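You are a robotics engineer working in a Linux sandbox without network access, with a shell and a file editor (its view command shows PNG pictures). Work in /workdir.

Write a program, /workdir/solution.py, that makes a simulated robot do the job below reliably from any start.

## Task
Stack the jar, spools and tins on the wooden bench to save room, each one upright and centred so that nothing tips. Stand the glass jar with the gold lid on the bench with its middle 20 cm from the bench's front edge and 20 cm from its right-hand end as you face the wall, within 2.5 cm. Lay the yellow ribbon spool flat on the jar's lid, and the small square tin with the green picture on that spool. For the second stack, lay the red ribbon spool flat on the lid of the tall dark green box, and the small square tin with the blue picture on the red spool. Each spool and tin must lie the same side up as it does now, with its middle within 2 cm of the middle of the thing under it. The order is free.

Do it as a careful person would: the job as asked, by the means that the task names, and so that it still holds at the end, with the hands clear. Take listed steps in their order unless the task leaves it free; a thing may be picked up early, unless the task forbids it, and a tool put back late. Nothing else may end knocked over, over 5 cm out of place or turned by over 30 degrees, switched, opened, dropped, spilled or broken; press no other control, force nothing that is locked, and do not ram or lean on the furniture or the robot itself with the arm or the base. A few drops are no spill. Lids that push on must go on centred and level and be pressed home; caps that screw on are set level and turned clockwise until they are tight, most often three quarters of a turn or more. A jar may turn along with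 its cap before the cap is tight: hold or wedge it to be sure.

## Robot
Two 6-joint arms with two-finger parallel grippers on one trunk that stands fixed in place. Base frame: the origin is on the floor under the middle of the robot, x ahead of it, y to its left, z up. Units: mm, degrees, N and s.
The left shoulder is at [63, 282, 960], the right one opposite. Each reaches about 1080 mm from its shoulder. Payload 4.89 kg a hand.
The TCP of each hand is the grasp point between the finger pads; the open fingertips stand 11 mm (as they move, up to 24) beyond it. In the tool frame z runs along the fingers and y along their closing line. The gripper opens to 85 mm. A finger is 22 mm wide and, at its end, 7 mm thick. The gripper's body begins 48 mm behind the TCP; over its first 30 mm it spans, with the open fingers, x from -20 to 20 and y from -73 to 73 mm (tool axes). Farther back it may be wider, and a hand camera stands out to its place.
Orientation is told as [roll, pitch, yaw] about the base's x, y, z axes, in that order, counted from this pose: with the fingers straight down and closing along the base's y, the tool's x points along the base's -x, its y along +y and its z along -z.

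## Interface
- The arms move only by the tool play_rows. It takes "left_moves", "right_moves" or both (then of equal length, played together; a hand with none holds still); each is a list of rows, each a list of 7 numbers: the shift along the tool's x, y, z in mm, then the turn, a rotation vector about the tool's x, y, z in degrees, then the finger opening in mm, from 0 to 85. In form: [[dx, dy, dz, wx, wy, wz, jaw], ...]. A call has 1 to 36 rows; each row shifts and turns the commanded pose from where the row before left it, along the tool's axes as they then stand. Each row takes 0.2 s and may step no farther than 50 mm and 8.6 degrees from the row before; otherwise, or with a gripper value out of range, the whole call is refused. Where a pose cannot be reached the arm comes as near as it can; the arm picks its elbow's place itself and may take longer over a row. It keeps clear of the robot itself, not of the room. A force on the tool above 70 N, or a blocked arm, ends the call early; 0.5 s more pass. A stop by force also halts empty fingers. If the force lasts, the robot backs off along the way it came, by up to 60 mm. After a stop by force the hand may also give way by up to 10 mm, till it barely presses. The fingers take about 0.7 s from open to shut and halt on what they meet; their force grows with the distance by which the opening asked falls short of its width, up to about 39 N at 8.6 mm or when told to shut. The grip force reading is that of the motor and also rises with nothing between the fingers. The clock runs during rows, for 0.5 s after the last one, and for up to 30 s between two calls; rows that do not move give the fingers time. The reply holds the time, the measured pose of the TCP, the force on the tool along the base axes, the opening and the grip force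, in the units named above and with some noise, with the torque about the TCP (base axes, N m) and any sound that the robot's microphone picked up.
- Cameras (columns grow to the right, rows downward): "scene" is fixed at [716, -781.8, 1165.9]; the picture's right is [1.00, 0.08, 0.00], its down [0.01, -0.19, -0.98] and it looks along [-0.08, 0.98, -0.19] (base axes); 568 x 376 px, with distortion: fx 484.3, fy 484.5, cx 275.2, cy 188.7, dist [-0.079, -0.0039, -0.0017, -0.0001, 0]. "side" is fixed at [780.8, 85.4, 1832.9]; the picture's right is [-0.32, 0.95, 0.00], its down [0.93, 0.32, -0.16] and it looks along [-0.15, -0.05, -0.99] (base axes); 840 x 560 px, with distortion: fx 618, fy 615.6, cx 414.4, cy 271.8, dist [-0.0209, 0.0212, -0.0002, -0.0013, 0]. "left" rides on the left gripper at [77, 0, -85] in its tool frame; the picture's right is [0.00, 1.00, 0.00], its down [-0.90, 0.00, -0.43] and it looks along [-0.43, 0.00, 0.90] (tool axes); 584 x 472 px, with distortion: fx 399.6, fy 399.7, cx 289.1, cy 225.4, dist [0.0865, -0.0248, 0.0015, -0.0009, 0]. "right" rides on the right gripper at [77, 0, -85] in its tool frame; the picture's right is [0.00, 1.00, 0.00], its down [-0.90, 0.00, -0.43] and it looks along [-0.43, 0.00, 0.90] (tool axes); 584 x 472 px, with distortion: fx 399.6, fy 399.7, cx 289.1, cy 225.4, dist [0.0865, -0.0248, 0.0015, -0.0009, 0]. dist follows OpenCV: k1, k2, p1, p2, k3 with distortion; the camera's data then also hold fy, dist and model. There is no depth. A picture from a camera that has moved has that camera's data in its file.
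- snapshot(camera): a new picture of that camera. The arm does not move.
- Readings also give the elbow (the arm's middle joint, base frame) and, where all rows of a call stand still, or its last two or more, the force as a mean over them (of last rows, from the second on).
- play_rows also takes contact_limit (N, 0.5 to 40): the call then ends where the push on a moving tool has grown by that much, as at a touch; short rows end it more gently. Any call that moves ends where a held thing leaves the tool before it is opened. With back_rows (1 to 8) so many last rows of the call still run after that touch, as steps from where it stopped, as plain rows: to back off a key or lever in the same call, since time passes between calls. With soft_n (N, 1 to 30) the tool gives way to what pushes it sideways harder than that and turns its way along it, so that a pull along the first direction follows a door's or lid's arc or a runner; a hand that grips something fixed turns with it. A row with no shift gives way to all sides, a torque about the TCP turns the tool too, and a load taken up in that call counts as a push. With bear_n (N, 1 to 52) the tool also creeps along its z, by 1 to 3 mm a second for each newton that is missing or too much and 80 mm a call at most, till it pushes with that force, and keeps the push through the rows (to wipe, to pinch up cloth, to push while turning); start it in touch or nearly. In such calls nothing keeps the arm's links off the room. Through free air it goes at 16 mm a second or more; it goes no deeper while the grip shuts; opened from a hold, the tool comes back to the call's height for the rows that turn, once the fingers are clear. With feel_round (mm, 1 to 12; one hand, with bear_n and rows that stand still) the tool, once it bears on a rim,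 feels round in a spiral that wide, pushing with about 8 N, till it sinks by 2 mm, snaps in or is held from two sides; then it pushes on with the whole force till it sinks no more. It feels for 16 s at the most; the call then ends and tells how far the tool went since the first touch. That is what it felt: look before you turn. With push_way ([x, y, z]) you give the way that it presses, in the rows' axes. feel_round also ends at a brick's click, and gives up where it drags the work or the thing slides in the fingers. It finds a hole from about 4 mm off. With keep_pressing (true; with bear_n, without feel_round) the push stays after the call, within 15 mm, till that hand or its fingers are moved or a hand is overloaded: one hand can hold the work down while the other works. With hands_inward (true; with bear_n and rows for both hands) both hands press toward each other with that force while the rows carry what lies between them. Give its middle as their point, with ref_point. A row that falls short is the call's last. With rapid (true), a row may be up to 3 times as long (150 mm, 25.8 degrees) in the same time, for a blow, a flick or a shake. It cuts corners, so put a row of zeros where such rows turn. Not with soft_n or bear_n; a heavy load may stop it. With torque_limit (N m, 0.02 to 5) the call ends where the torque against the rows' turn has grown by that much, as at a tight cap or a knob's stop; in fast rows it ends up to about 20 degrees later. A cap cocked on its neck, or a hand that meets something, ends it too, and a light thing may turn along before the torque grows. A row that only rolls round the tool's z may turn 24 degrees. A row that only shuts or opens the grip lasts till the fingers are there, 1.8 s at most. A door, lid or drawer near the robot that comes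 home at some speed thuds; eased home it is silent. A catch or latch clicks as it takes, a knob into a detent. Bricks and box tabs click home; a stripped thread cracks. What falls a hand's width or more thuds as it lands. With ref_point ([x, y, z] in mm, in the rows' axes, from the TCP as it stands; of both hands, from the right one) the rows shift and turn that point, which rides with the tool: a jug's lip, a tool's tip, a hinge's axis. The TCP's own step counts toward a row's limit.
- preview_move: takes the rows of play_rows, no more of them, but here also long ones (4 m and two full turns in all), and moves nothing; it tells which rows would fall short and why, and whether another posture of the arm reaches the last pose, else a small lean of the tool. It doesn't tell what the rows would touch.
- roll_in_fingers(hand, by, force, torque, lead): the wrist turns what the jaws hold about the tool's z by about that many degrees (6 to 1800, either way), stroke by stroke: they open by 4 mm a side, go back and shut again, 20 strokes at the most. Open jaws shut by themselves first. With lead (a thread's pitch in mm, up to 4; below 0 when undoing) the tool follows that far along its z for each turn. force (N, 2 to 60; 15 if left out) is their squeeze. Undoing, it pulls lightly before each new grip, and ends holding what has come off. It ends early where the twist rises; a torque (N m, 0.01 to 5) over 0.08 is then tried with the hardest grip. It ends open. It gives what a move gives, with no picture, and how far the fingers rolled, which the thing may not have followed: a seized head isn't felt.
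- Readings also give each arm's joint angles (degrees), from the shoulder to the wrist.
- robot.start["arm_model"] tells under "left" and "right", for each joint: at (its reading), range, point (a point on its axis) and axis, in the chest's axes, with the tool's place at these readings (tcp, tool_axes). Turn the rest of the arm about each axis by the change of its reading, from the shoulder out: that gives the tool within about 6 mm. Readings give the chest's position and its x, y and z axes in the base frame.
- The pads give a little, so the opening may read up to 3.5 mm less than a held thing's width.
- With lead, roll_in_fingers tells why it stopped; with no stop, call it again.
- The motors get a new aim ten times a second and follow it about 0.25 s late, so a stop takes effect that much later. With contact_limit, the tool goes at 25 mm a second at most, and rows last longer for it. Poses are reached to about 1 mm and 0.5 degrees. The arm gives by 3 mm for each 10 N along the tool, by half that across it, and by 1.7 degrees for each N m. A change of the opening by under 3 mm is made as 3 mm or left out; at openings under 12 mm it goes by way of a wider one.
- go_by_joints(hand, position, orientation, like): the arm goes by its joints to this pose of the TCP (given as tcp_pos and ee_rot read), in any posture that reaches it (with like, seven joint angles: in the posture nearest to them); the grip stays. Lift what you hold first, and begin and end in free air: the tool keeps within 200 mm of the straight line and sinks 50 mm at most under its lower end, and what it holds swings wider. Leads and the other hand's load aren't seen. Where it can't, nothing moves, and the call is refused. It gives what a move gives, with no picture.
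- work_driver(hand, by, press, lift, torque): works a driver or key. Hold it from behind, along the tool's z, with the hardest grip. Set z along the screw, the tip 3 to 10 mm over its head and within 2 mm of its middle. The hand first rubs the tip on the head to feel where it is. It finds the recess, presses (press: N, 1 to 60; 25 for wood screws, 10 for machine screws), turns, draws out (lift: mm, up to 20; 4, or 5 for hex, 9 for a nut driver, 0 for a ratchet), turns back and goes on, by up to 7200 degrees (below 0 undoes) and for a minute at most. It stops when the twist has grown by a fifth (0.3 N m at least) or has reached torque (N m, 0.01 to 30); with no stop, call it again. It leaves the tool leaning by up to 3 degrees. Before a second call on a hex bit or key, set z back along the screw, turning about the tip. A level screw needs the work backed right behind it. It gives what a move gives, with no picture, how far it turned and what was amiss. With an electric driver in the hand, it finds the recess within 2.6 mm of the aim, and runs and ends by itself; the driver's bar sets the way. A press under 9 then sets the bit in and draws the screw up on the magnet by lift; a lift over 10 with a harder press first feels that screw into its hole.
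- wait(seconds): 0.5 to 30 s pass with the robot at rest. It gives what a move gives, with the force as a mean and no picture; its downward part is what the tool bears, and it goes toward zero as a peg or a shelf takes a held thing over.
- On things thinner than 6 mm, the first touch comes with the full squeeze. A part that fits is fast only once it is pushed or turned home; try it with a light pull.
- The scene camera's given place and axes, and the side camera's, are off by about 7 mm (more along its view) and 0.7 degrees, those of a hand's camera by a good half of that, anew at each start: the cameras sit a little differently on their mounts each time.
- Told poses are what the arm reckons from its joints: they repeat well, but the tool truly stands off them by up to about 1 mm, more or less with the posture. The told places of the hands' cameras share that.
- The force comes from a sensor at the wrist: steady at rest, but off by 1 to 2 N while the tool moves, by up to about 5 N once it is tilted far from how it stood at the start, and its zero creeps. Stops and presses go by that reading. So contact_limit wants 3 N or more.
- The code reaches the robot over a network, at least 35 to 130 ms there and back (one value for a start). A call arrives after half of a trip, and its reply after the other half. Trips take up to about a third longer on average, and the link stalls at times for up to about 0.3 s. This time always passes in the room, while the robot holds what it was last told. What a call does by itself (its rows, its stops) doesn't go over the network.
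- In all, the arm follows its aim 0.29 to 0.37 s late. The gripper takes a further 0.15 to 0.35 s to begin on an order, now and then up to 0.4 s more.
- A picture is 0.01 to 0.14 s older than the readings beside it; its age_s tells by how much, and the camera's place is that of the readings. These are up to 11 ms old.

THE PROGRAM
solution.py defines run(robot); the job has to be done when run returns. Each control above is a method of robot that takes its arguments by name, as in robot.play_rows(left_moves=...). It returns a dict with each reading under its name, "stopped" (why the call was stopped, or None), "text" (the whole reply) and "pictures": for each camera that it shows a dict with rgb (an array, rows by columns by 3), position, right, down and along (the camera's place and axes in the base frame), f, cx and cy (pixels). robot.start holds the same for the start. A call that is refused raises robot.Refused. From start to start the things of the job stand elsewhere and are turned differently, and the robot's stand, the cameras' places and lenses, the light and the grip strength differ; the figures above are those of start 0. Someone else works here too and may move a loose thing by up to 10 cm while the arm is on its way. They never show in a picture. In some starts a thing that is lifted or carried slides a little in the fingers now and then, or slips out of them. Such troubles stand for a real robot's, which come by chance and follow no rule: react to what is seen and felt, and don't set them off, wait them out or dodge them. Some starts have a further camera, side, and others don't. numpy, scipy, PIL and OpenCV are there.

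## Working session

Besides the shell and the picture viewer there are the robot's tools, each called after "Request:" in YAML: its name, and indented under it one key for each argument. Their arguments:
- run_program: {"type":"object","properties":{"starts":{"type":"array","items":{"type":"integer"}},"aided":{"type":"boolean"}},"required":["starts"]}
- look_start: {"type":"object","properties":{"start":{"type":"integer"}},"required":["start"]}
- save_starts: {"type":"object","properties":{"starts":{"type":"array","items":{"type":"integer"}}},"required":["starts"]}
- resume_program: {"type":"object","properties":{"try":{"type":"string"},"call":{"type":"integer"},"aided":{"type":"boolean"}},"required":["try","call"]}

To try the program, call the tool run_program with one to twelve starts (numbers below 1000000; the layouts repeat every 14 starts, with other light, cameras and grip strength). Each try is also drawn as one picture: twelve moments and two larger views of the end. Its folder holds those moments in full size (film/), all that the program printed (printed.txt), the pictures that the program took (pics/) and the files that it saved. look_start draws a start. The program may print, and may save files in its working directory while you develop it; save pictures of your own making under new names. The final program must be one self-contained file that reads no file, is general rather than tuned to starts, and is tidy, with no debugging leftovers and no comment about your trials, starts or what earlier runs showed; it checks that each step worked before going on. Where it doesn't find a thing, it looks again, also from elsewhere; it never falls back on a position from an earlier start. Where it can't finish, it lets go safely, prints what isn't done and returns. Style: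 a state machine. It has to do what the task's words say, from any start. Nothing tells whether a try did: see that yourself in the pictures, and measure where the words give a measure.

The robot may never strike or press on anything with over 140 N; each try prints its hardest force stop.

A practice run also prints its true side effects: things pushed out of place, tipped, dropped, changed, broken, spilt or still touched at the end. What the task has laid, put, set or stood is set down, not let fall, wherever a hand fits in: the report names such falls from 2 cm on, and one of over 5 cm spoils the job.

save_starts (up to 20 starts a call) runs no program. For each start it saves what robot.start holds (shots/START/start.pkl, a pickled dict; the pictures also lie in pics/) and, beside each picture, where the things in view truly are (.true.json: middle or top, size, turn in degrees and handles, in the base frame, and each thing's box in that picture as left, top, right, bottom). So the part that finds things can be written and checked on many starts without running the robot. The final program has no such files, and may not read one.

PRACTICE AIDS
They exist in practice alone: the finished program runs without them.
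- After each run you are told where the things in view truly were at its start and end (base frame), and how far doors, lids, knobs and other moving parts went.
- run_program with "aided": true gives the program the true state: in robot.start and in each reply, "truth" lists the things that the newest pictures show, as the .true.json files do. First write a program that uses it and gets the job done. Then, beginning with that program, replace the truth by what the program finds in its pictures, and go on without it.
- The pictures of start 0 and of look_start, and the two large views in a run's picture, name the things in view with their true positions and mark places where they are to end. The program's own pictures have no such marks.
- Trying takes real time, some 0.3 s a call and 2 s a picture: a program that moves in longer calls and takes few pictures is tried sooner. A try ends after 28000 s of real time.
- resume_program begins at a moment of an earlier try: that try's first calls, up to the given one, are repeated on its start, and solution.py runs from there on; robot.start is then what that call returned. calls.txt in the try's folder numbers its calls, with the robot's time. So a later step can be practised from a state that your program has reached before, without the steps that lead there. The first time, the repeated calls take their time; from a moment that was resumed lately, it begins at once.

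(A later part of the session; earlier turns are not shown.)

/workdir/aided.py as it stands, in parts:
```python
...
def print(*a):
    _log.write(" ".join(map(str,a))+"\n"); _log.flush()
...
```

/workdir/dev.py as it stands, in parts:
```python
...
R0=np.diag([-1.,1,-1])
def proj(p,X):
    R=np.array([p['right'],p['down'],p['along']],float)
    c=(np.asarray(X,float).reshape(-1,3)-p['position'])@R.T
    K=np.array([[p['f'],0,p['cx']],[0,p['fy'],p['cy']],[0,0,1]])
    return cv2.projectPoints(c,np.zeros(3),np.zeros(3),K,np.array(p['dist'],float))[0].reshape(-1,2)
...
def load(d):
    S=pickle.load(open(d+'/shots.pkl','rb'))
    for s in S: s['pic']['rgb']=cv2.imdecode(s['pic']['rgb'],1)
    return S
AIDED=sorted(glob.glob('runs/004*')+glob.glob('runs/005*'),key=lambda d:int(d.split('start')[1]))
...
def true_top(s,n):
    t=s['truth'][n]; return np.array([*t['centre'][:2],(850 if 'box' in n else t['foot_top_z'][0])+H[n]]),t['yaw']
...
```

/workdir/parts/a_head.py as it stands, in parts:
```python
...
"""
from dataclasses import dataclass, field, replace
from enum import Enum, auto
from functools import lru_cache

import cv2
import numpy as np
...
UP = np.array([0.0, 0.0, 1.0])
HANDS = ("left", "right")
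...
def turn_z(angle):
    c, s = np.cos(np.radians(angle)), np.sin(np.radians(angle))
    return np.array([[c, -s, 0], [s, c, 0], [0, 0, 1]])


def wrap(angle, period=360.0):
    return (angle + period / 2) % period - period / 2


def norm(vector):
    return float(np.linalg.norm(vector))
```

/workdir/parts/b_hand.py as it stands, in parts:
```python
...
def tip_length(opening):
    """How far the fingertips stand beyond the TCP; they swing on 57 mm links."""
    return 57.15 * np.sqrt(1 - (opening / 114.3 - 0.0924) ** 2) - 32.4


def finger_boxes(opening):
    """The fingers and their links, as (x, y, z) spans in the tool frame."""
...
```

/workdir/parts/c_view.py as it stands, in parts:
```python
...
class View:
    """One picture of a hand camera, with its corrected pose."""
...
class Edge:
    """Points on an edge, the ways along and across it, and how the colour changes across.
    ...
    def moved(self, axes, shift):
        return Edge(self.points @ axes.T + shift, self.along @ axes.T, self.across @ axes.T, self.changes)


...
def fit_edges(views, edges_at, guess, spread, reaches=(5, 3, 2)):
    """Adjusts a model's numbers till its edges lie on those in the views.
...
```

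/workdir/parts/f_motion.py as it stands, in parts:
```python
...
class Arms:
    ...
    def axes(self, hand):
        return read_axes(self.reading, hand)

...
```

View /workdir/view/a.png

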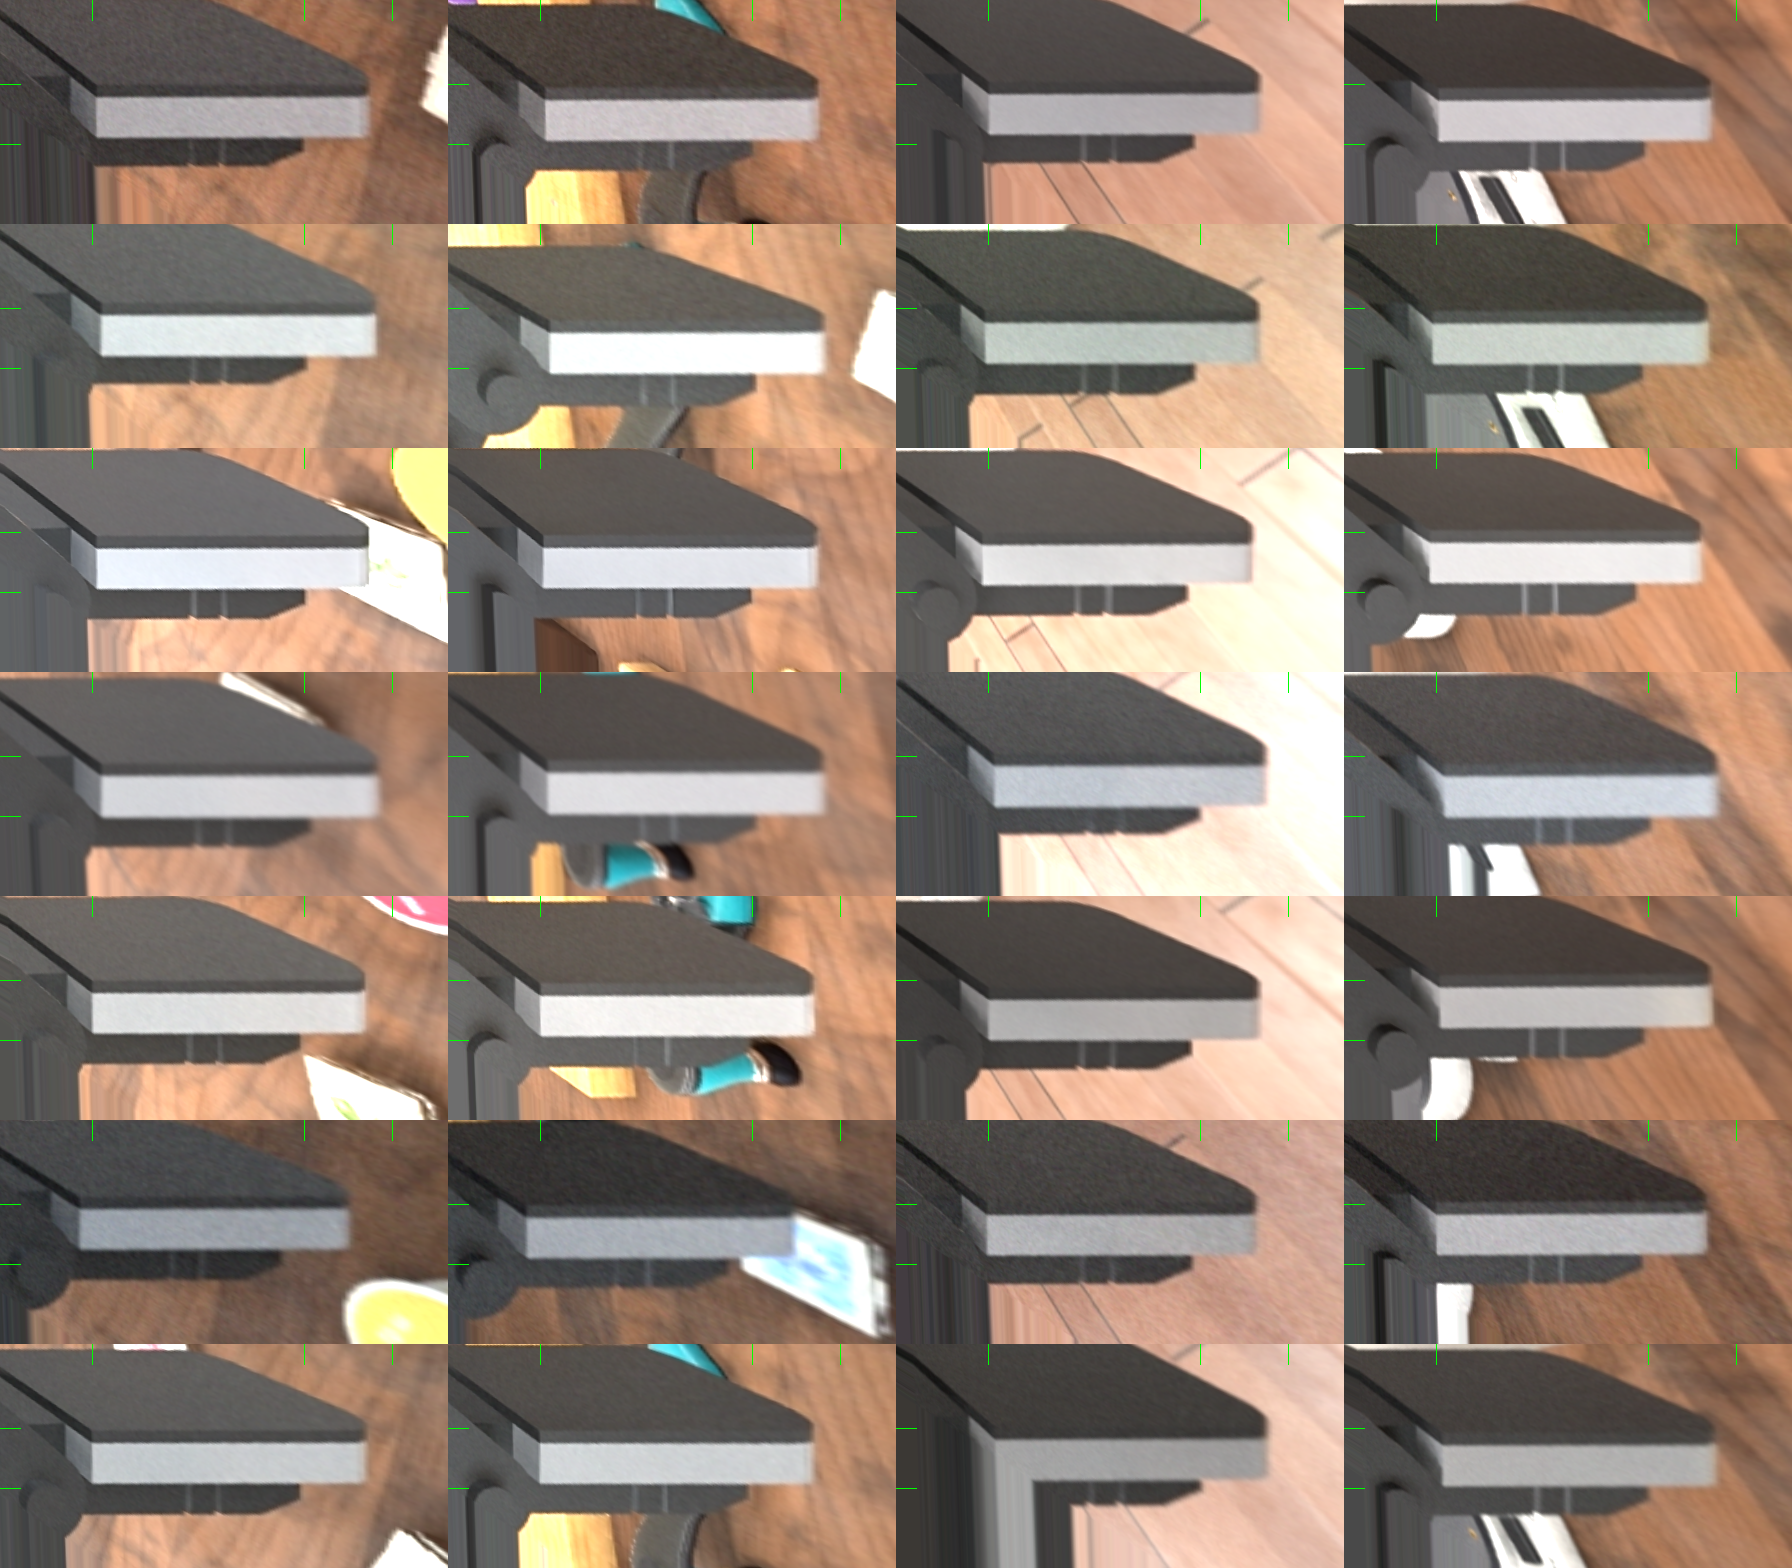

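```bash
cd /workdir && cat > t_pad.py <<'EOF'
from dev import *
exec(''.join(open(f'parts/{p}.py').read() for p in ('a_head','b_hand','c_view')))
cal=pickle.load(open('refcal.pkl','rb'))
GREY=np.ones(3)/3
def line_edge(a,b,across,changes,count):
    a,b=np.array(a,float),np.array(b,float)
    return Edge(np.linspace(a,b,count),np.tile((b-a)/norm(b-a),(count,1)),np.tile(np.array(across,float),(count,1)),np.atleast_2d(changes))
def pad_edges(gap,q):
    x,y0,y1,z0,z1=q; tip=tip_length(gap); E=[]
    for s in(-1,1):
        a,b=s*(gap/2+y0),s*(gap/2+y1)
        E+=[line_edge((x,a,tip+z0+1),(x,a,tip+z1-1),(0,-s,0),-GREY,20),
            line_edge((x,b,tip+z0+1),(x,b,tip+z1-10),(0,s,0),-GREY,14),
            line_edge((x,a+s*.8,tip+z0),(x,b-s*.8,tip+z0),(0,0,-1),-GREY,8),
            line_edge((x,a+s*.8,tip+z1),(x,b-s*.8,tip+z1),(0,0,1),[GREY,-GREY,[.7,0,-.7]],8)]
    return E
out=[]
for d in AIDED:
    S=load(d)
    for s in S:
        if s['tag'].split()[0] not in('survey','far'): continue
        h=s['hand']; r=s['reading']; A=Rot.from_euler('xyz',r[h+'_ee_rot'],degrees=True).as_matrix()@R0
        v=View(s['pic'],cal[d,h]); gap=r[h+'_finger_gap']
        x,vis,m=fit_edges([v],lambda q:[e.moved(A,r[h+'_tcp_pos']) for e in pad_edges(gap,q)],[11,1.4,6.6,-37.3,-3.3],[.01,3,3,3,3],reaches=(8,4,3))
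        out.append([gap,*x,m.mean()])
out=np.array(out)
for lo,hi in((55,64),(64,67),(67,72),(75,83),(83,90)):
    o=out[(out[:,0]>lo)&(out[:,0]<=hi)]
    if len(o): print(len(o),np.median(o,0).round(2),(1.48*np.median(abs(o-np.median(o,0)),0)).round(2))
print(np.array(list(cal.values())).std(0))
EOF
python3 t_pad.py
```

```text
16 [ 62.05  11.     1.48   6.61 -37.4   -3.41   0.75] [0.22 0.   0.33 0.41 0.39 0.38 0.03]
21 [ 66.3   11.     1.61   6.73 -37.24  -3.03   0.94] [0.15 0.   0.19 0.22 0.62 0.7  0.1 ]
2 [ 68.4   11.     1.31   6.45 -37.41  -3.3    0.74] [0.15 0.   0.4  0.49 1.32 1.54 0.  ]
15 [ 80.4   11.     1.42   6.53 -37.11  -3.13   0.81] [0.   0.   0.23 0.29 0.37 0.47 0.16]
112 [ 85.2   11.     1.56   6.74 -37.21  -2.96   0.75] [0.15 0.   0.42 0.39 0.67 0.72 0.13]
[2.30847285 2.03501011 4.39563924 0.28984977 0.27141525 0.21117896]
```

```bash
cd /workdir && cat > parts/c_view.py <<'EOF'
# ------------------------------------------------------- pictures and edges

GREY = np.full(3, 1 / 3)


class View:
    """One picture of a hand camera, with the pose of the camera and of its hand."""

    def __init__(self, picture, tcp, tool_axes, gap):
        self.lens = picture
        self.rgb = np.asarray(picture["rgb"], np.float32)
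        self.origin = np.array(picture["position"], float)
        self.axes = np.array([picture[axis] for axis in ("right", "down", "along")], float)
        self.tcp, self.tool_axes, self.gap = tcp, tool_axes, gap
        self.hidden = np.zeros(self.rgb.shape[:2], np.uint8)

    def in_tool_frame(self):
        view = copy(self)
        view.origin = (self.origin - self.tcp) @ self.tool_axes
        view.axes = self.axes @ self.tool_axes
        return view

    def corrected(self, mount):
        """The view with the camera shifted and turned on its mount, and the fingers masked."""
        view = copy(self)
        view.origin = self.origin + self.tool_axes @ mount[:3]
        view.axes = self.axes @ turn_by(self.tool_axes @ mount[3:]).T
        return view.behind(box_corners(box) @ self.tool_axes.T + self.tcp
                           for box in finger_boxes(self.gap))

    def behind(self, bodies):
        """The view with these convex bodies, given by their corners, masked."""
        view = copy(self)
        view.hidden = self.hidden.copy()
        for corners in bodies:
            if ((corners - self.origin) @ self.axes[2]).min() > -20:
                outline = cv2.convexHull(self.project(corners).round().astype(np.int32))
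                cv2.fillConvexPoly(view.hidden, outline, 1)
        return view

    def project(self, points):
        lens = self.lens
        k1, k2, p1, p2, k3 = lens.get("dist", np.zeros(5))
        seen = (points - self.origin) @ self.axes.T
        x, y = np.moveaxis(np.clip(seen[..., :2] / np.maximum(seen[..., 2:], 1.0), -1.2, 1.2), -1, 0)
        r2 = x * x + y * y
        bulge = 1 + r2 * (k1 + r2 * (k2 + r2 * k3))
        column = x * bulge + 2 * p1 * x * y + p2 * (r2 + 2 * x * x)
        row = y * bulge + 2 * p2 * x * y + p1 * (r2 + 2 * y * y)
        return np.stack([lens["f"] * column + lens["cx"],
                         lens.get("fy", lens["f"]) * row + lens["cy"]], axis=-1)

    def sample(self, pixels):
        """Colours at a grid of pixels, and which of them are in plain view."""
        pixels = pixels.astype(np.float32)
        colours = cv2.remap(self.rgb, pixels, None, cv2.INTER_LINEAR, borderMode=cv2.BORDER_REPLICATE)
        hidden = cv2.remap(self.hidden, pixels, None, cv2.INTER_NEAREST, borderValue=1)
        return colours, hidden == 0

    def from_above(self, xs, ys, z):
        """The level plane at height z, as a picture indexed by x and y."""
        return self.sample(self.project(np.stack(np.broadcast_arrays(xs[:, None], ys, z), axis=-1)))

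    def pixel_size(self, point):
        return norm(point - self.origin) / self.lens["f"]


@dataclass
class Edge:
    """Points on an edge, the ways along and across it, and how the colour changes across.

    Each row of changes weighs red, green and blue; any one of them may show the edge.
    """
    points: np.ndarray
    along: np.ndarray
    across: np.ndarray
    changes: np.ndarray

    def moved(self, axes, shift):
        return Edge(self.points @ axes.T + shift, self.along @ axes.T, self.across @ axes.T, self.changes)


def line_edge(start, end, across, changes, count):
    along = np.subtract(end, start) / norm(np.subtract(end, start))
    return Edge(np.linspace(start, end, count), np.tile(along, (count, 1)),
                np.tile(np.array(across, float), (count, 1)), np.atleast_2d(changes))


def circle_edge(radius, changes, count=48):
    about = np.linspace(0, 2 * np.pi, count, endpoint=False)
    across = np.c_[np.cos(about), np.sin(about), np.zeros(count)]
    return Edge(radius * across, np.cross(UP, across), across, np.atleast_2d(changes))


def rectangle_edge(half, changes, middle=(0, 0), count=10):
    along = np.linspace(-0.85, 0.85, count)
    points, across = [], []
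    for x, y in ((1, 0), (-1, 0), (0, 1), (0, -1)):
        points += [(middle[0] + half[0] * (x + y * s), middle[1] + half[1] * (y + x * s), 0) for s in along]
        across += [(x, y, 0)] * count
    return Edge(np.array(points, float), np.cross(UP, across), np.array(across, float), np.atleast_2d(changes))


def trace_edge(view, edge, reach):
    """Looks across an edge for where it really is, up to reach pixels either way.

    Gives the pixels found, the picture's normals there, the contrast (0 where
    nothing was found) and which points are in plain view.
    """
    pixels = view.project(edge.points)
    along = view.project(edge.points + edge.along) - pixels
    normals = along[:, ::-1] * [1, -1] / np.maximum(np.hypot(*along.T), 1e-6)[:, None]
    outward = view.project(edge.points + edge.across) - pixels
    normals *= np.sign((normals * outward).sum(axis=1))[:, None]
    steps = np.arange(-reach - 2, reach + 2.1, 0.5)
    lines = pixels[:, None] + steps[:, None] * normals[:, None]
    sideways = normals[:, None, ::-1] * [1, -1]
    samples = [view.sample(lines + offset * sideways) for offset in (-1, 0, 1)]
    colours = sum(colours for colours, _ in samples) / 3
    visible = samples[1][1][:, np.abs(steps) <= 2].all(axis=1)
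    slope = ndimage.gaussian_filter1d(colours, 1.6, axis=1, order=1) * 2
    response = (slope @ edge.changes.T).max(axis=2) * samples[1][1]
    is_peak = np.zeros(response.shape, bool)
    is_peak[:, 3:-3] = (response[:, 3:-3] >= response[:, 2:-4]) & (response[:, 3:-3] > response[:, 4:-2])
    liking = np.where(is_peak, response * np.exp(-0.5 * (steps / reach) ** 2), 0)
    best = np.clip(liking.argmax(axis=1), 1, len(steps) - 2)
    before, peak, after = (response[np.arange(len(best)), best + k] for k in (-1, 0, 1))
    fine = np.clip((after - before) / np.maximum(2 * (2 * peak - before - after), 1e-6), -1, 1)
    found = pixels + (steps[best] + fine / 2)[:, None] * normals
    return found, normals, np.where(visible & (liking.max(axis=1) > 0), peak, 0), visible


def fit_edges(views, edges_at, guess, spread, reaches=(5, 3, 2), slack=1.2):
    """Adjusts a model's numbers till its edges lie on those in the views.

    edges_at(numbers) gives the model's edges; spread tells how far each number may
    stray from the guess. Gives the numbers, the share of the edges that is in plain
    view, and the share of that which lies within slack pixels of a seen edge.
    """
    guess, spread = np.array(guess, float), np.array(spread, float)
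    numbers = guess
    for reach in reaches:
        traces = [trace_edge(view, edge, reach) for view in views for edge in edges_at(numbers)]
        found, normals, contrast, visible = map(np.concatenate, zip(*traces))
        weight = contrast / (contrast + 4)

        def offsets(trial):
            points = np.vstack([edge.points for edge in edges_at(trial)])
            return ((np.vstack([view.project(points) for view in views]) - found) * normals).sum(axis=1)

        def misfit(trial):
            off = offsets(trial) / (reach / 4)
            return np.r_[weight * off / (1 + off ** 2) ** 0.4, (trial - guess) / spread]

        numbers = optimize.least_squares(misfit, numbers, x_scale=spread, max_nfev=12).x
    matched = (np.abs(offsets(numbers)) < slack) & (contrast > 1.5)
    return numbers, visible.mean(), matched.sum() / max(visible.sum(), 1)


# -------------------------------------------------- the cameras' true mounts

def pad_edges(gap):
    """The outlines of the grey finger plates that face the camera, in the tool frame."""
    root, end = tip_length(gap) - 37.2, tip_length(gap) - 3.0
    edges = []
    for side in (-1, 1):
        inner, outer = side * (gap / 2 + 1.55), side * (gap / 2 + 6.7)
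        first, last = inner + side * 0.8, outer - side * 0.8
        edges += [line_edge((11, inner, root + 1), (11, inner, end - 1), (0, -side, 0), -GREY, 16),
                  line_edge((11, outer, root + 1), (11, outer, end - 10), (0, side, 0), -GREY, 12),
                  line_edge((11, first, root), (11, last, root), (0, 0, -1), -GREY, 8),
                  line_edge((11, first, end), (11, last, end), (0, 0, 1), [GREY, -GREY, (0.7, 0, -0.7)], 8)]
    return edges


def find_mount(views):
    """How a camera is shifted and turned from its told place, from views of its fingers."""
    views = [view.in_tool_frame() for view in views]
    camera = views[0].origin
    edges = pad_edges(np.mean([view.gap for view in views]))
    points = np.vstack([edge.points for edge in edges])
    across = np.vstack([edge.across for edge in edges])
    steps = np.arange(-15, 15.1, 1.25)
    shifts = np.stack(np.meshgrid(steps, steps, steps), axis=-1).reshape(-1, 1, 3)
    blurred = copy(views[0])
    blurred.rgb = cv2.GaussianBlur(np.median([view.rgb for view in views], axis=0), (0, 0), 2)
    inside, outside = (blurred.sample(blurred.project(points + way * across - shifts))[0] for way in (-1, 1))
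    greyness = [colours.min(axis=2) - np.ptp(colours, axis=2) for colours in (inside, outside)]
    shift = shifts[np.tanh((greyness[0] - greyness[1]) / 40).sum(axis=1).argmax(), 0]

    def edges_at(mount):
        turn = turn_by(-mount[3:])
        return [edge.moved(turn, camera - turn @ (camera + mount[:3])) for edge in edges]

    mount, _, matched = fit_edges(views, edges_at, [*shift, 0, 0, 0], [4, 4, 4, 0.12, 0.12, 0.12], (8, 5, 3))
    return mount if matched > 0.5 else None


EOF
python3 - <<'EOF'
import re
p='/workdir/parts/a_head.py'; s=open(p).read()
s=s.replace("from dataclasses import","from copy import copy\nfrom dataclasses import").replace("from functools import lru_cache\n","from functools import lru_cache\nfrom itertools import combinations, product\n")
s=s.replace('''def wrap(angle''','''def turn_by(rotation_vector):
    return Rotation.from_rotvec(rotation_vector, degrees=True).as_matrix()


def box_corners(spans):
    return np.array(list(product(*spans)), float)


def wrap(angle''')
open(p,'w').write(s)
EOF
cat >> dev.py <<'EOF'
def parts(*names):
    return ''.join(open(glob.glob(f'/workdir/parts/{p}_*.py')[0]).read() for p in names)
def mkview(View,s):
    h=s['hand']; r=s['reading']
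    return View(s['pic'],np.array(r[h+'_tcp_pos']),Rot.from_euler('xyz',r[h+'_ee_rot'],degrees=True).as_matrix()@R0,r[h+'_finger_gap'])
EOF
cat > t_cal.py <<'EOF'
from dev import *
import time
exec(parts(*'abc'))
cal=pickle.load(open('refcal.pkl','rb')); out={}; E=[]
for d in AIDED:
    S=load(d)
    for h in HANDS:
        vs=[mkview(View,s) for s in S if s['hand']==h and s['tag']=='survey']
        t=time.time(); m=find_mount(vs); t=time.time()-t; out[d,h]=m
        if m is None: print(d,h,'FAIL'); continue
        v=vs[0]; a=v.corrected(m); b=copy(v); q=cal[d,h]
        b.origin=v.origin+q[:3]@v.axes; b.axes=Rot.from_rotvec(q[3:],degrees=True).as_matrix()@v.axes
        e=[]
        for z in(0,110,350):
            X=v.tcp+v.tool_axes@[0,0,z]; Xc=(X-b.origin)@b.axes.T; e+=list(((Xc@a.axes+a.origin)-X)@v.tool_axes)
        E.append(e); print(d[9:],h,m.round(2),np.round(e,1),round(t,2))
print(np.sqrt(np.mean(np.square(E),0)).round(2),np.mean(E,0).round(2))
pickle.dump(out,open('padcal.pkl','wb'))
EOF
python3 t_cal.py
```

```text
start0 left [-0.58  1.02  2.02  0.   -0.1  -0.01] [ 0.1 -0.1 -0.5  0.4  0.  -0.4  1.2  0.3 -0.4] 0.53
start0 right [-1.4   1.88  0.3   0.08  0.05 -0.14] [-0.1 -0.3 -0.6 -0.4 -0.5 -0.6 -1.  -0.9 -0.6] 0.43
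start1 left [-4.21  3.44  3.19 -0.03 -0.14 -0.02] [ 0.  -0.3  0.9  0.5 -0.5  0.9  1.7 -1.   0.9] 0.42
start1 right [ 2.94 -3.91  3.38 -0.03  0.06  0.01] [-0.2 -0.1  0.7 -0.6 -0.5  0.7 -1.6 -1.4  0.7] 0.41
start2 left [ 1.28  5.22 -7.25 -0.05 -0.09 -0.08] [-0.6 -1.  -0.9 -0.5 -1.4 -0.9 -0.3 -2.2 -0.9] 0.46
start2 right [ 1.33 -1.34  3.08 -0.   -0.11 -0.01] [-0.4 -0.2  0.7  0.4 -0.2  0.7  2.1 -0.1  0.6] 0.42
start3 left [-8.17  2.15  6.2   0.11 -0.07 -0.03] [-0.1 -0.1  0.4  0.2 -0.   0.4  0.9  0.1  0.4] 0.42
start3 right [-0.19  0.42 -0.75 -0.04 -0.02  0.12] [-0.2  0.1 -0.5 -0.   0.5 -0.5  0.3  1.4 -0.4] 0.42
start4 left [-1.07 -0.54  4.06  0.23 -0.05 -0.17] [-0.4  0.1  0.4 -0.2  0.3  0.4  0.1  0.7  0.4] 0.45
start4 right [ 4.64  0.76 -4.55  0.3   0.07 -0.21] [ 0.5 -0.3  0.7  0.8 -0.1  0.7  1.5  0.4  0.6] 0.42
start5 left [-1.1  -1.26  2.63  0.23 -0.11 -0.08] [-0.3  0.6  0.5  0.2  1.1  0.5  1.4  2.2  0.4] 0.41
start5 right [ 0.45 -3.4   1.73 -0.2  -0.05  0.18] [ 0.3 -0.1  1.   0.7 -0.5  1.   1.5 -1.5  1. ] 0.42
start6 left [-0.52 -0.96  0.62 -0.24  0.11  0.21] [-0.9  0.1 -0.  -1.2 -0.1 -0.  -1.8 -0.6 -0. ] 0.47
start6 right [-4.12 -0.31  4.13  0.02 -0.06  0.03] [-0.2 -0.6 -0.3  0.4 -0.2 -0.3  1.8  0.5 -0.3] 0.41
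start7 left [-3.61  4.15 -0.14 -0.07  0.14 -0.07] [-0.3 -0.2  0.6 -0.6 -0.5  0.6 -1.2 -1.   0.6] 0.41
start7 right [ 1.46  4.29 -6.26  0.08 -0.07 -0.18] [-0.2  0.2 -0.2  0.5 -0.4 -0.2  2.1 -1.6 -0.2] 0.42
start8 left [ 2.69  0.13  1.6   0.15  0.11 -0.16] [-0.3 -0.3  0.4 -0.3 -0.3  0.4 -0.5 -0.5  0.4] 0.43
start8 right [ 0.08  1.35 -4.72  0.06 -0.   -0.13] [ 0.1  0.9 -0.   0.4  0.9 -0.   1.   1.1 -0. ] 0.42
start9 left [ 2.22 -0.25  0.26  0.03 -0.04 -0.  ] [-0.3 -0.3  0.8  0.1 -0.4  0.8  0.9 -0.7  0.8] 0.43
start9 right [ 0.53  2.84  3.83  0.27  0.   -0.17] [-0.3  0.2 -0.5 -0.3  0.3 -0.5 -0.4  0.4 -0.5] 0.42
start10 left [ 2.88 -0.12 -6.97 -0.09  0.03 -0.14] [ 0.9 -0.5  0.6  1.1 -1.2  0.6  1.6 -2.8  0.6] 0.5
start10 right [-1.85  0.32  3.54 -0.2  -0.04  0.15] [ 0.6  0.1 -0.1  0.9  0.  -0.1  1.6 -0.2 -0.1] 0.44
start11 left [ 0.61  2.29  0.88  0.08 -0.04  0.01] [-0.5 -0.2  0.3 -0.3 -0.   0.2  0.3  0.3  0.2] 0.43
start11 right [-0.68 -3.22  2.07  0.12  0.09 -0.02] [-0.5 -0.   0.1 -0.4  0.2  0.2 -0.1  0.6  0.2] 0.43
start12 left [ 1.92 -0.94 -0.9  -0.05  0.17  0.06] [-0.1  0.1  0.5 -0.2  0.   0.5 -0.3 -0.1  0.5] 0.51
start12 right [-5.52  3.53  6.2  -0.06  0.25 -0.03] [-0.3 -0.3 -0.3 -1.  -0.5 -0.3 -2.5 -0.8 -0.3] 0.43
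start13 left [-4.3  -1.54  4.4   0.06 -0.04  0.09] [-0.4 -0.3  0.3  0.   0.2  0.3  0.9  1.3  0.3] 0.43
start13 right [-2.39  3.52  8.28  0.05 -0.19 -0.07] [ 0.2  0.3 -0.2  1.3 -0.4 -0.3  3.8 -1.9 -0.3] 0.43
[0.4  0.37 0.53 0.61 0.54 0.52 1.47 1.17 0.52] [-0.13 -0.09  0.17  0.08 -0.15  0.17  0.53 -0.28  0.17]
```

View /workdir/view/a.png

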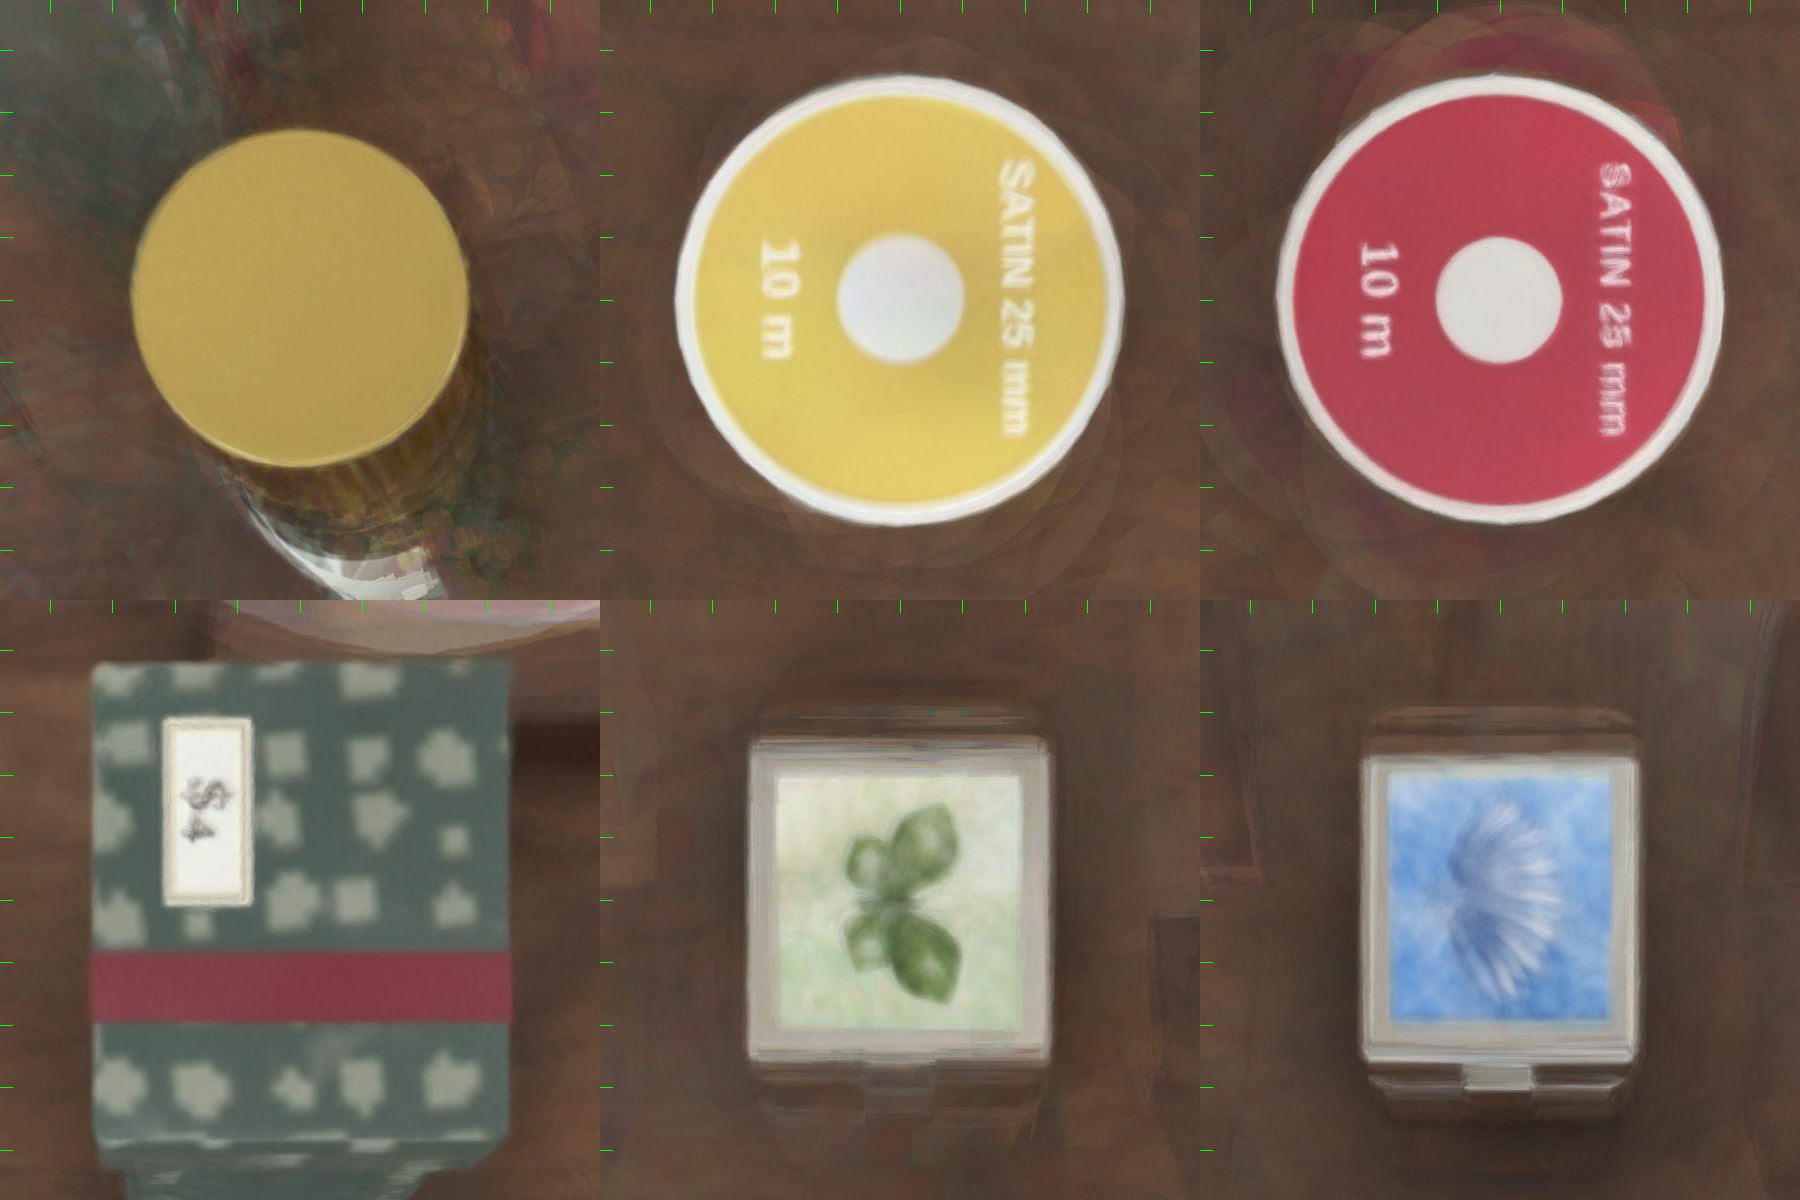

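```bash
cd /workdir && cat > t_col.py <<'EOF'
from dev import *
exec(parts(*'abc'))
cal=pickle.load(open('padcal.pkl','rb'))
REG={'jar':[('lid',(0,0),12)],'yellow spool':[('lab',(0,24),5),('hub',(0,0),5)],'red spool':[('lab',(0,24),5)],'blue spool':[('lab',(0,24),5)],
 'green tin':[('leaf',(9,4),3),('bg',(0,15),3)],'blue tin':[('pic',(0,0),15)],'dark green box':[('green',(22,0),2.5),('all',(-15,15),14),('stripe',(14,0),4)]}
acc={}; obs={'green tin':[],'blue tin':[]}
for d in AIDED:
    for s in load(d):
        w=s['tag'].split(' ',1)
        if w[0] not in('survey','far','near','at'): continue
        v=mkview(View,s).corrected(cal[d,s['hand']])
        pad=v.sample(v.project((np.array([[[11,sd*(v.gap/2+4),tip_length(v.gap)-z] for z in(8,15,22)] for sd in(-1,1)])@v.tool_axes.T+v.tcp)))[0].reshape(-1,3).mean(0)
        for n in REG:
            if n not in s['truth'] or s['truth'][n]['tilt']>3: continue
            if w[0]!='survey' and w[1]!=n: continue
            top,yaw=true_top(s,n)
            bodies=[]
            for m in s['truth']:
                t2,_=true_top(s,m)
                if m!=n and t2[2]>top[2]+3: bodies.append(box_corners([(t2[0]-40,t2[0]+40),(t2[1]-40,t2[1]+40),(top[2],t2[2])]))
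            vv=v.behind(bodies)
            for name,c,r in REG[n]:
                g=np.linspace(-r,r,7); a,b=np.meshgrid(g+c[0],g+c[1],indexing='ij')
                im,ok=vv.sample(vv.project(np.stack([a,b,0*a],-1)@turn_z(yaw).T+top))
                if ok.all():
                    c=np.median(im.reshape(-1,3),0); acc.setdefault((n,name),[]).append((c,c/pad*pad.mean()))
            if n in obs: obs[n].append((vv,top,yaw))
for k,a in acc.items():
    a=np.array(a,np.float32)
    for j in (0,1):
        hsv=cv2.cvtColor(a[:,j][None]/255,cv2.COLOR_RGB2HSV)[0]
        if 'red' in k[0] or k[1]=='stripe': hsv[:,0]=wrap(hsv[:,0])
        print(k,len(a),'bal' if j else 'raw',*[np.percentile(hsv[:,i],[0,3,50,97,100]).round(2 if i else 0) for i in range(3)])
CH={'green tin':[-GREY,(0,-.7,.7)],'blue tin':[(.7,0,-.7)]}
for n,half in(('green tin',(20.4,19.4)),('blue tin',(20,17.8))):
    tr=[]
    for v,top,yaw in obs[n]:
        x,vis,m=fit_edges([v],lambda q:[rectangle_edge(half,CH[n]).moved(turn_z(q[3]),q[:3])],[*top,yaw],[2,2,3,2],(3,2,2))
        if vis>.9 and m>.85: tr.append((v,top,yaw,trace_edge(v,rectangle_edge(half,CH[n]).moved(turn_z(x[3]),x[:3]),2)))
    def res(q):
        return np.concatenate([((v.project(rectangle_edge(q[:2],GREY).moved(turn_z(yaw),top+q[2]*UP).points)-t[0])*t[1]).sum(1)*(t[2]>2)*v.pixel_size(top) for v,top,yaw,t in tr])
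    print(n,len(tr),len(obs[n]),optimize.least_squares(res,[*half,0],loss='soft_l1',f_scale=.5).x)
print(s['truth'])
EOF
python3 t_col.py 2>&1 | grep -v Warn
```

```text
('jar', 'lid') 59 raw [41. 42. 45. 49. 50.] [0.48 0.49 0.54 0.57 0.58] [0.53 0.57 0.71 0.92 1.  ]
('jar', 'lid') 59 bal [43. 43. 46. 49. 52.] [0.46 0.49 0.52 0.56 0.57] [0.55 0.57 0.7  0.92 1.  ]
('yellow spool', 'lab') 83 raw [40. 42. 49. 60. 61.] [0.21 0.27 0.47 0.57 0.58] [0.55 0.62 0.9  1.   1.  ]
('yellow spool', 'lab') 83 bal [44. 46. 48. 61. 64.] [0.22 0.29 0.48 0.54 0.56] [0.52 0.61 0.89 1.02 1.03]
('yellow spool', 'hub') 85 raw [  0.  18.  60. 318. 342.] [0.   0.   0.03 0.1  0.13] [0.6  0.66 0.93 1.   1.  ]
('yellow spool', 'hub') 85 bal [ 22.  26. 122. 263. 356.] [0.   0.01 0.03 0.09 0.12] [0.6  0.64 0.93 1.02 1.06]
('red spool', 'lab') 89 raw [-16. -12.  -9.  -1.   5.] [0.48 0.5  0.64 0.7  0.73] [0.5  0.58 0.79 0.99 1.  ]
('red spool', 'lab') 89 bal [-15. -10.  -8.  -0.   4.] [0.49 0.51 0.64 0.71 0.72] [0.51 0.59 0.79 1.   1.02]
('blue spool', 'lab') 42 raw [219. 220. 221. 223. 223.] [0.48 0.49 0.59 0.64 0.65] [0.6  0.6  0.77 0.89 0.99]
('blue spool', 'lab') 42 bal [220. 220. 221. 223. 223.] [0.46 0.47 0.58 0.61 0.61] [0.58 0.61 0.76 0.89 0.99]
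('green tin', 'leaf') 105 raw [ 57.  74.  83.  99. 130.] [0.   0.24 0.35 0.46 0.47] [0.33 0.36 0.52 0.8  1.  ]
('green tin', 'leaf') 105 bal [23. 77. 83. 92. 96.] [0.04 0.24 0.35 0.44 0.45] [0.32 0.36 0.52 0.8  1.02]
('green tin', 'bg') 102 raw [ 23.  44.  70. 138. 303.] [0.   0.   0.1  0.18 0.37] [0.45 0.58 0.88 1.   1.  ]
('green tin', 'bg') 102 bal [ 23.  39.  75. 169. 345.] [0.01 0.02 0.1  0.15 0.39] [0.46 0.57 0.87 1.01 1.02]
('blue tin', 'pic') 94 raw [187. 201. 212. 217. 217.] [0.14 0.2  0.32 0.39 0.42] [0.56 0.67 0.88 0.99 0.99]
('blue tin', 'pic') 94 bal [190. 201. 211. 217. 222.] [0.13 0.18 0.29 0.36 0.38] [0.56 0.64 0.86 0.99 1.  ]
('dark green box', 'green') 34 raw [ 10.  11.  71. 355. 357.] [0.04 0.05 0.1  0.38 0.38] [0.37 0.38 0.46 0.6  0.68]
('dark green box', 'green') 34 bal [  3.   8.  58. 358. 359.] [0.06 0.07 0.14 0.38 0.4 ] [0.38 0.38 0.46 0.59 0.68]
('dark green box', 'all') 33 raw [101. 101. 142. 164. 168.] [0.08 0.09 0.14 0.19 0.2 ] [0.34 0.35 0.46 0.58 0.64]
('dark green box', 'all') 33 bal [103. 104. 127. 145. 155.] [0.09 0.1  0.12 0.15 0.15] [0.34 0.36 0.46 0.58 0.64]
('dark green box', 'stripe') 34 raw [-11. -10.  -7.  -3.  -3.] [0.46 0.47 0.5  0.53 0.54] [0.44 0.44 0.58 0.72 0.84]
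('dark green box', 'stripe') 34 bal [-8. -7. -5. -4. -3.] [0.46 0.48 0.51 0.54 0.54] [0.45 0.46 0.58 0.72 0.85]
green tin 48 145 [20.58996122 19.56723062  0.26650033]
blue tin 90 132 [19.49938933 17.59076038  0.14641992]
{'jar': {'name': 'tack jar', 'centre': [820.0, -330.0, 881.0], 'size': [64.0, 64.0, 88.0], 'yaw': 78.0, 'tilt': 91, 'foot_top_z': [841.0, 921.0]}, 'yellow spool': {'name': 'ribbon spool', 'centre': [820.0, -330.0, 926.0], 'size': [72.0, 72.0, 28.0], 'yaw': -14.0, 'tilt': 1, 'foot_top_z': [911.0, 940.0]}, 'green tin': {'name': 'pill box', 'centre': [819.0, -330.0, 945.0], 'size': [52.0, 50.0, 11.0], 'yaw': 177.0, 'tilt': 1, 'foot_top_z': [940.0, 951.0]}, 'red spool': {'name': 'ribbon spool', 'centre': [869.0, 70.0, 973.0], 'size': [72.0, 72.0, 28.0], 'yaw': 109.0, 'tilt': 0, 'foot_top_z': [959.0, 987.0]}, 'dark green box': {'name': 'candle box lid', 'centre': [870.0, 70.0, 949.0], 'size': [78.0, 68.0, 20.0], 'yaw': -180.0, 'tilt': 0, 'foot_top_z': [939.0, 959.0]}, 'blue tin': {'name': 'pill box', 'centre': [869.0, 70.0, 992.0], 'size': [50.0, 46.0, 10.0], 'yaw': 165.0, 'tilt': 0, 'foot_top_z': [987.0, 996.0]}, 'blue spool': {'name': 'ribbon spool', 'centre': [720.0, 300.0, 864.0], 'size': [72.0, 72.0, 28.0], 'yaw': 180.0, 'tilt': 0, 'foot_top_z': [850.0, 878.0]}}
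```

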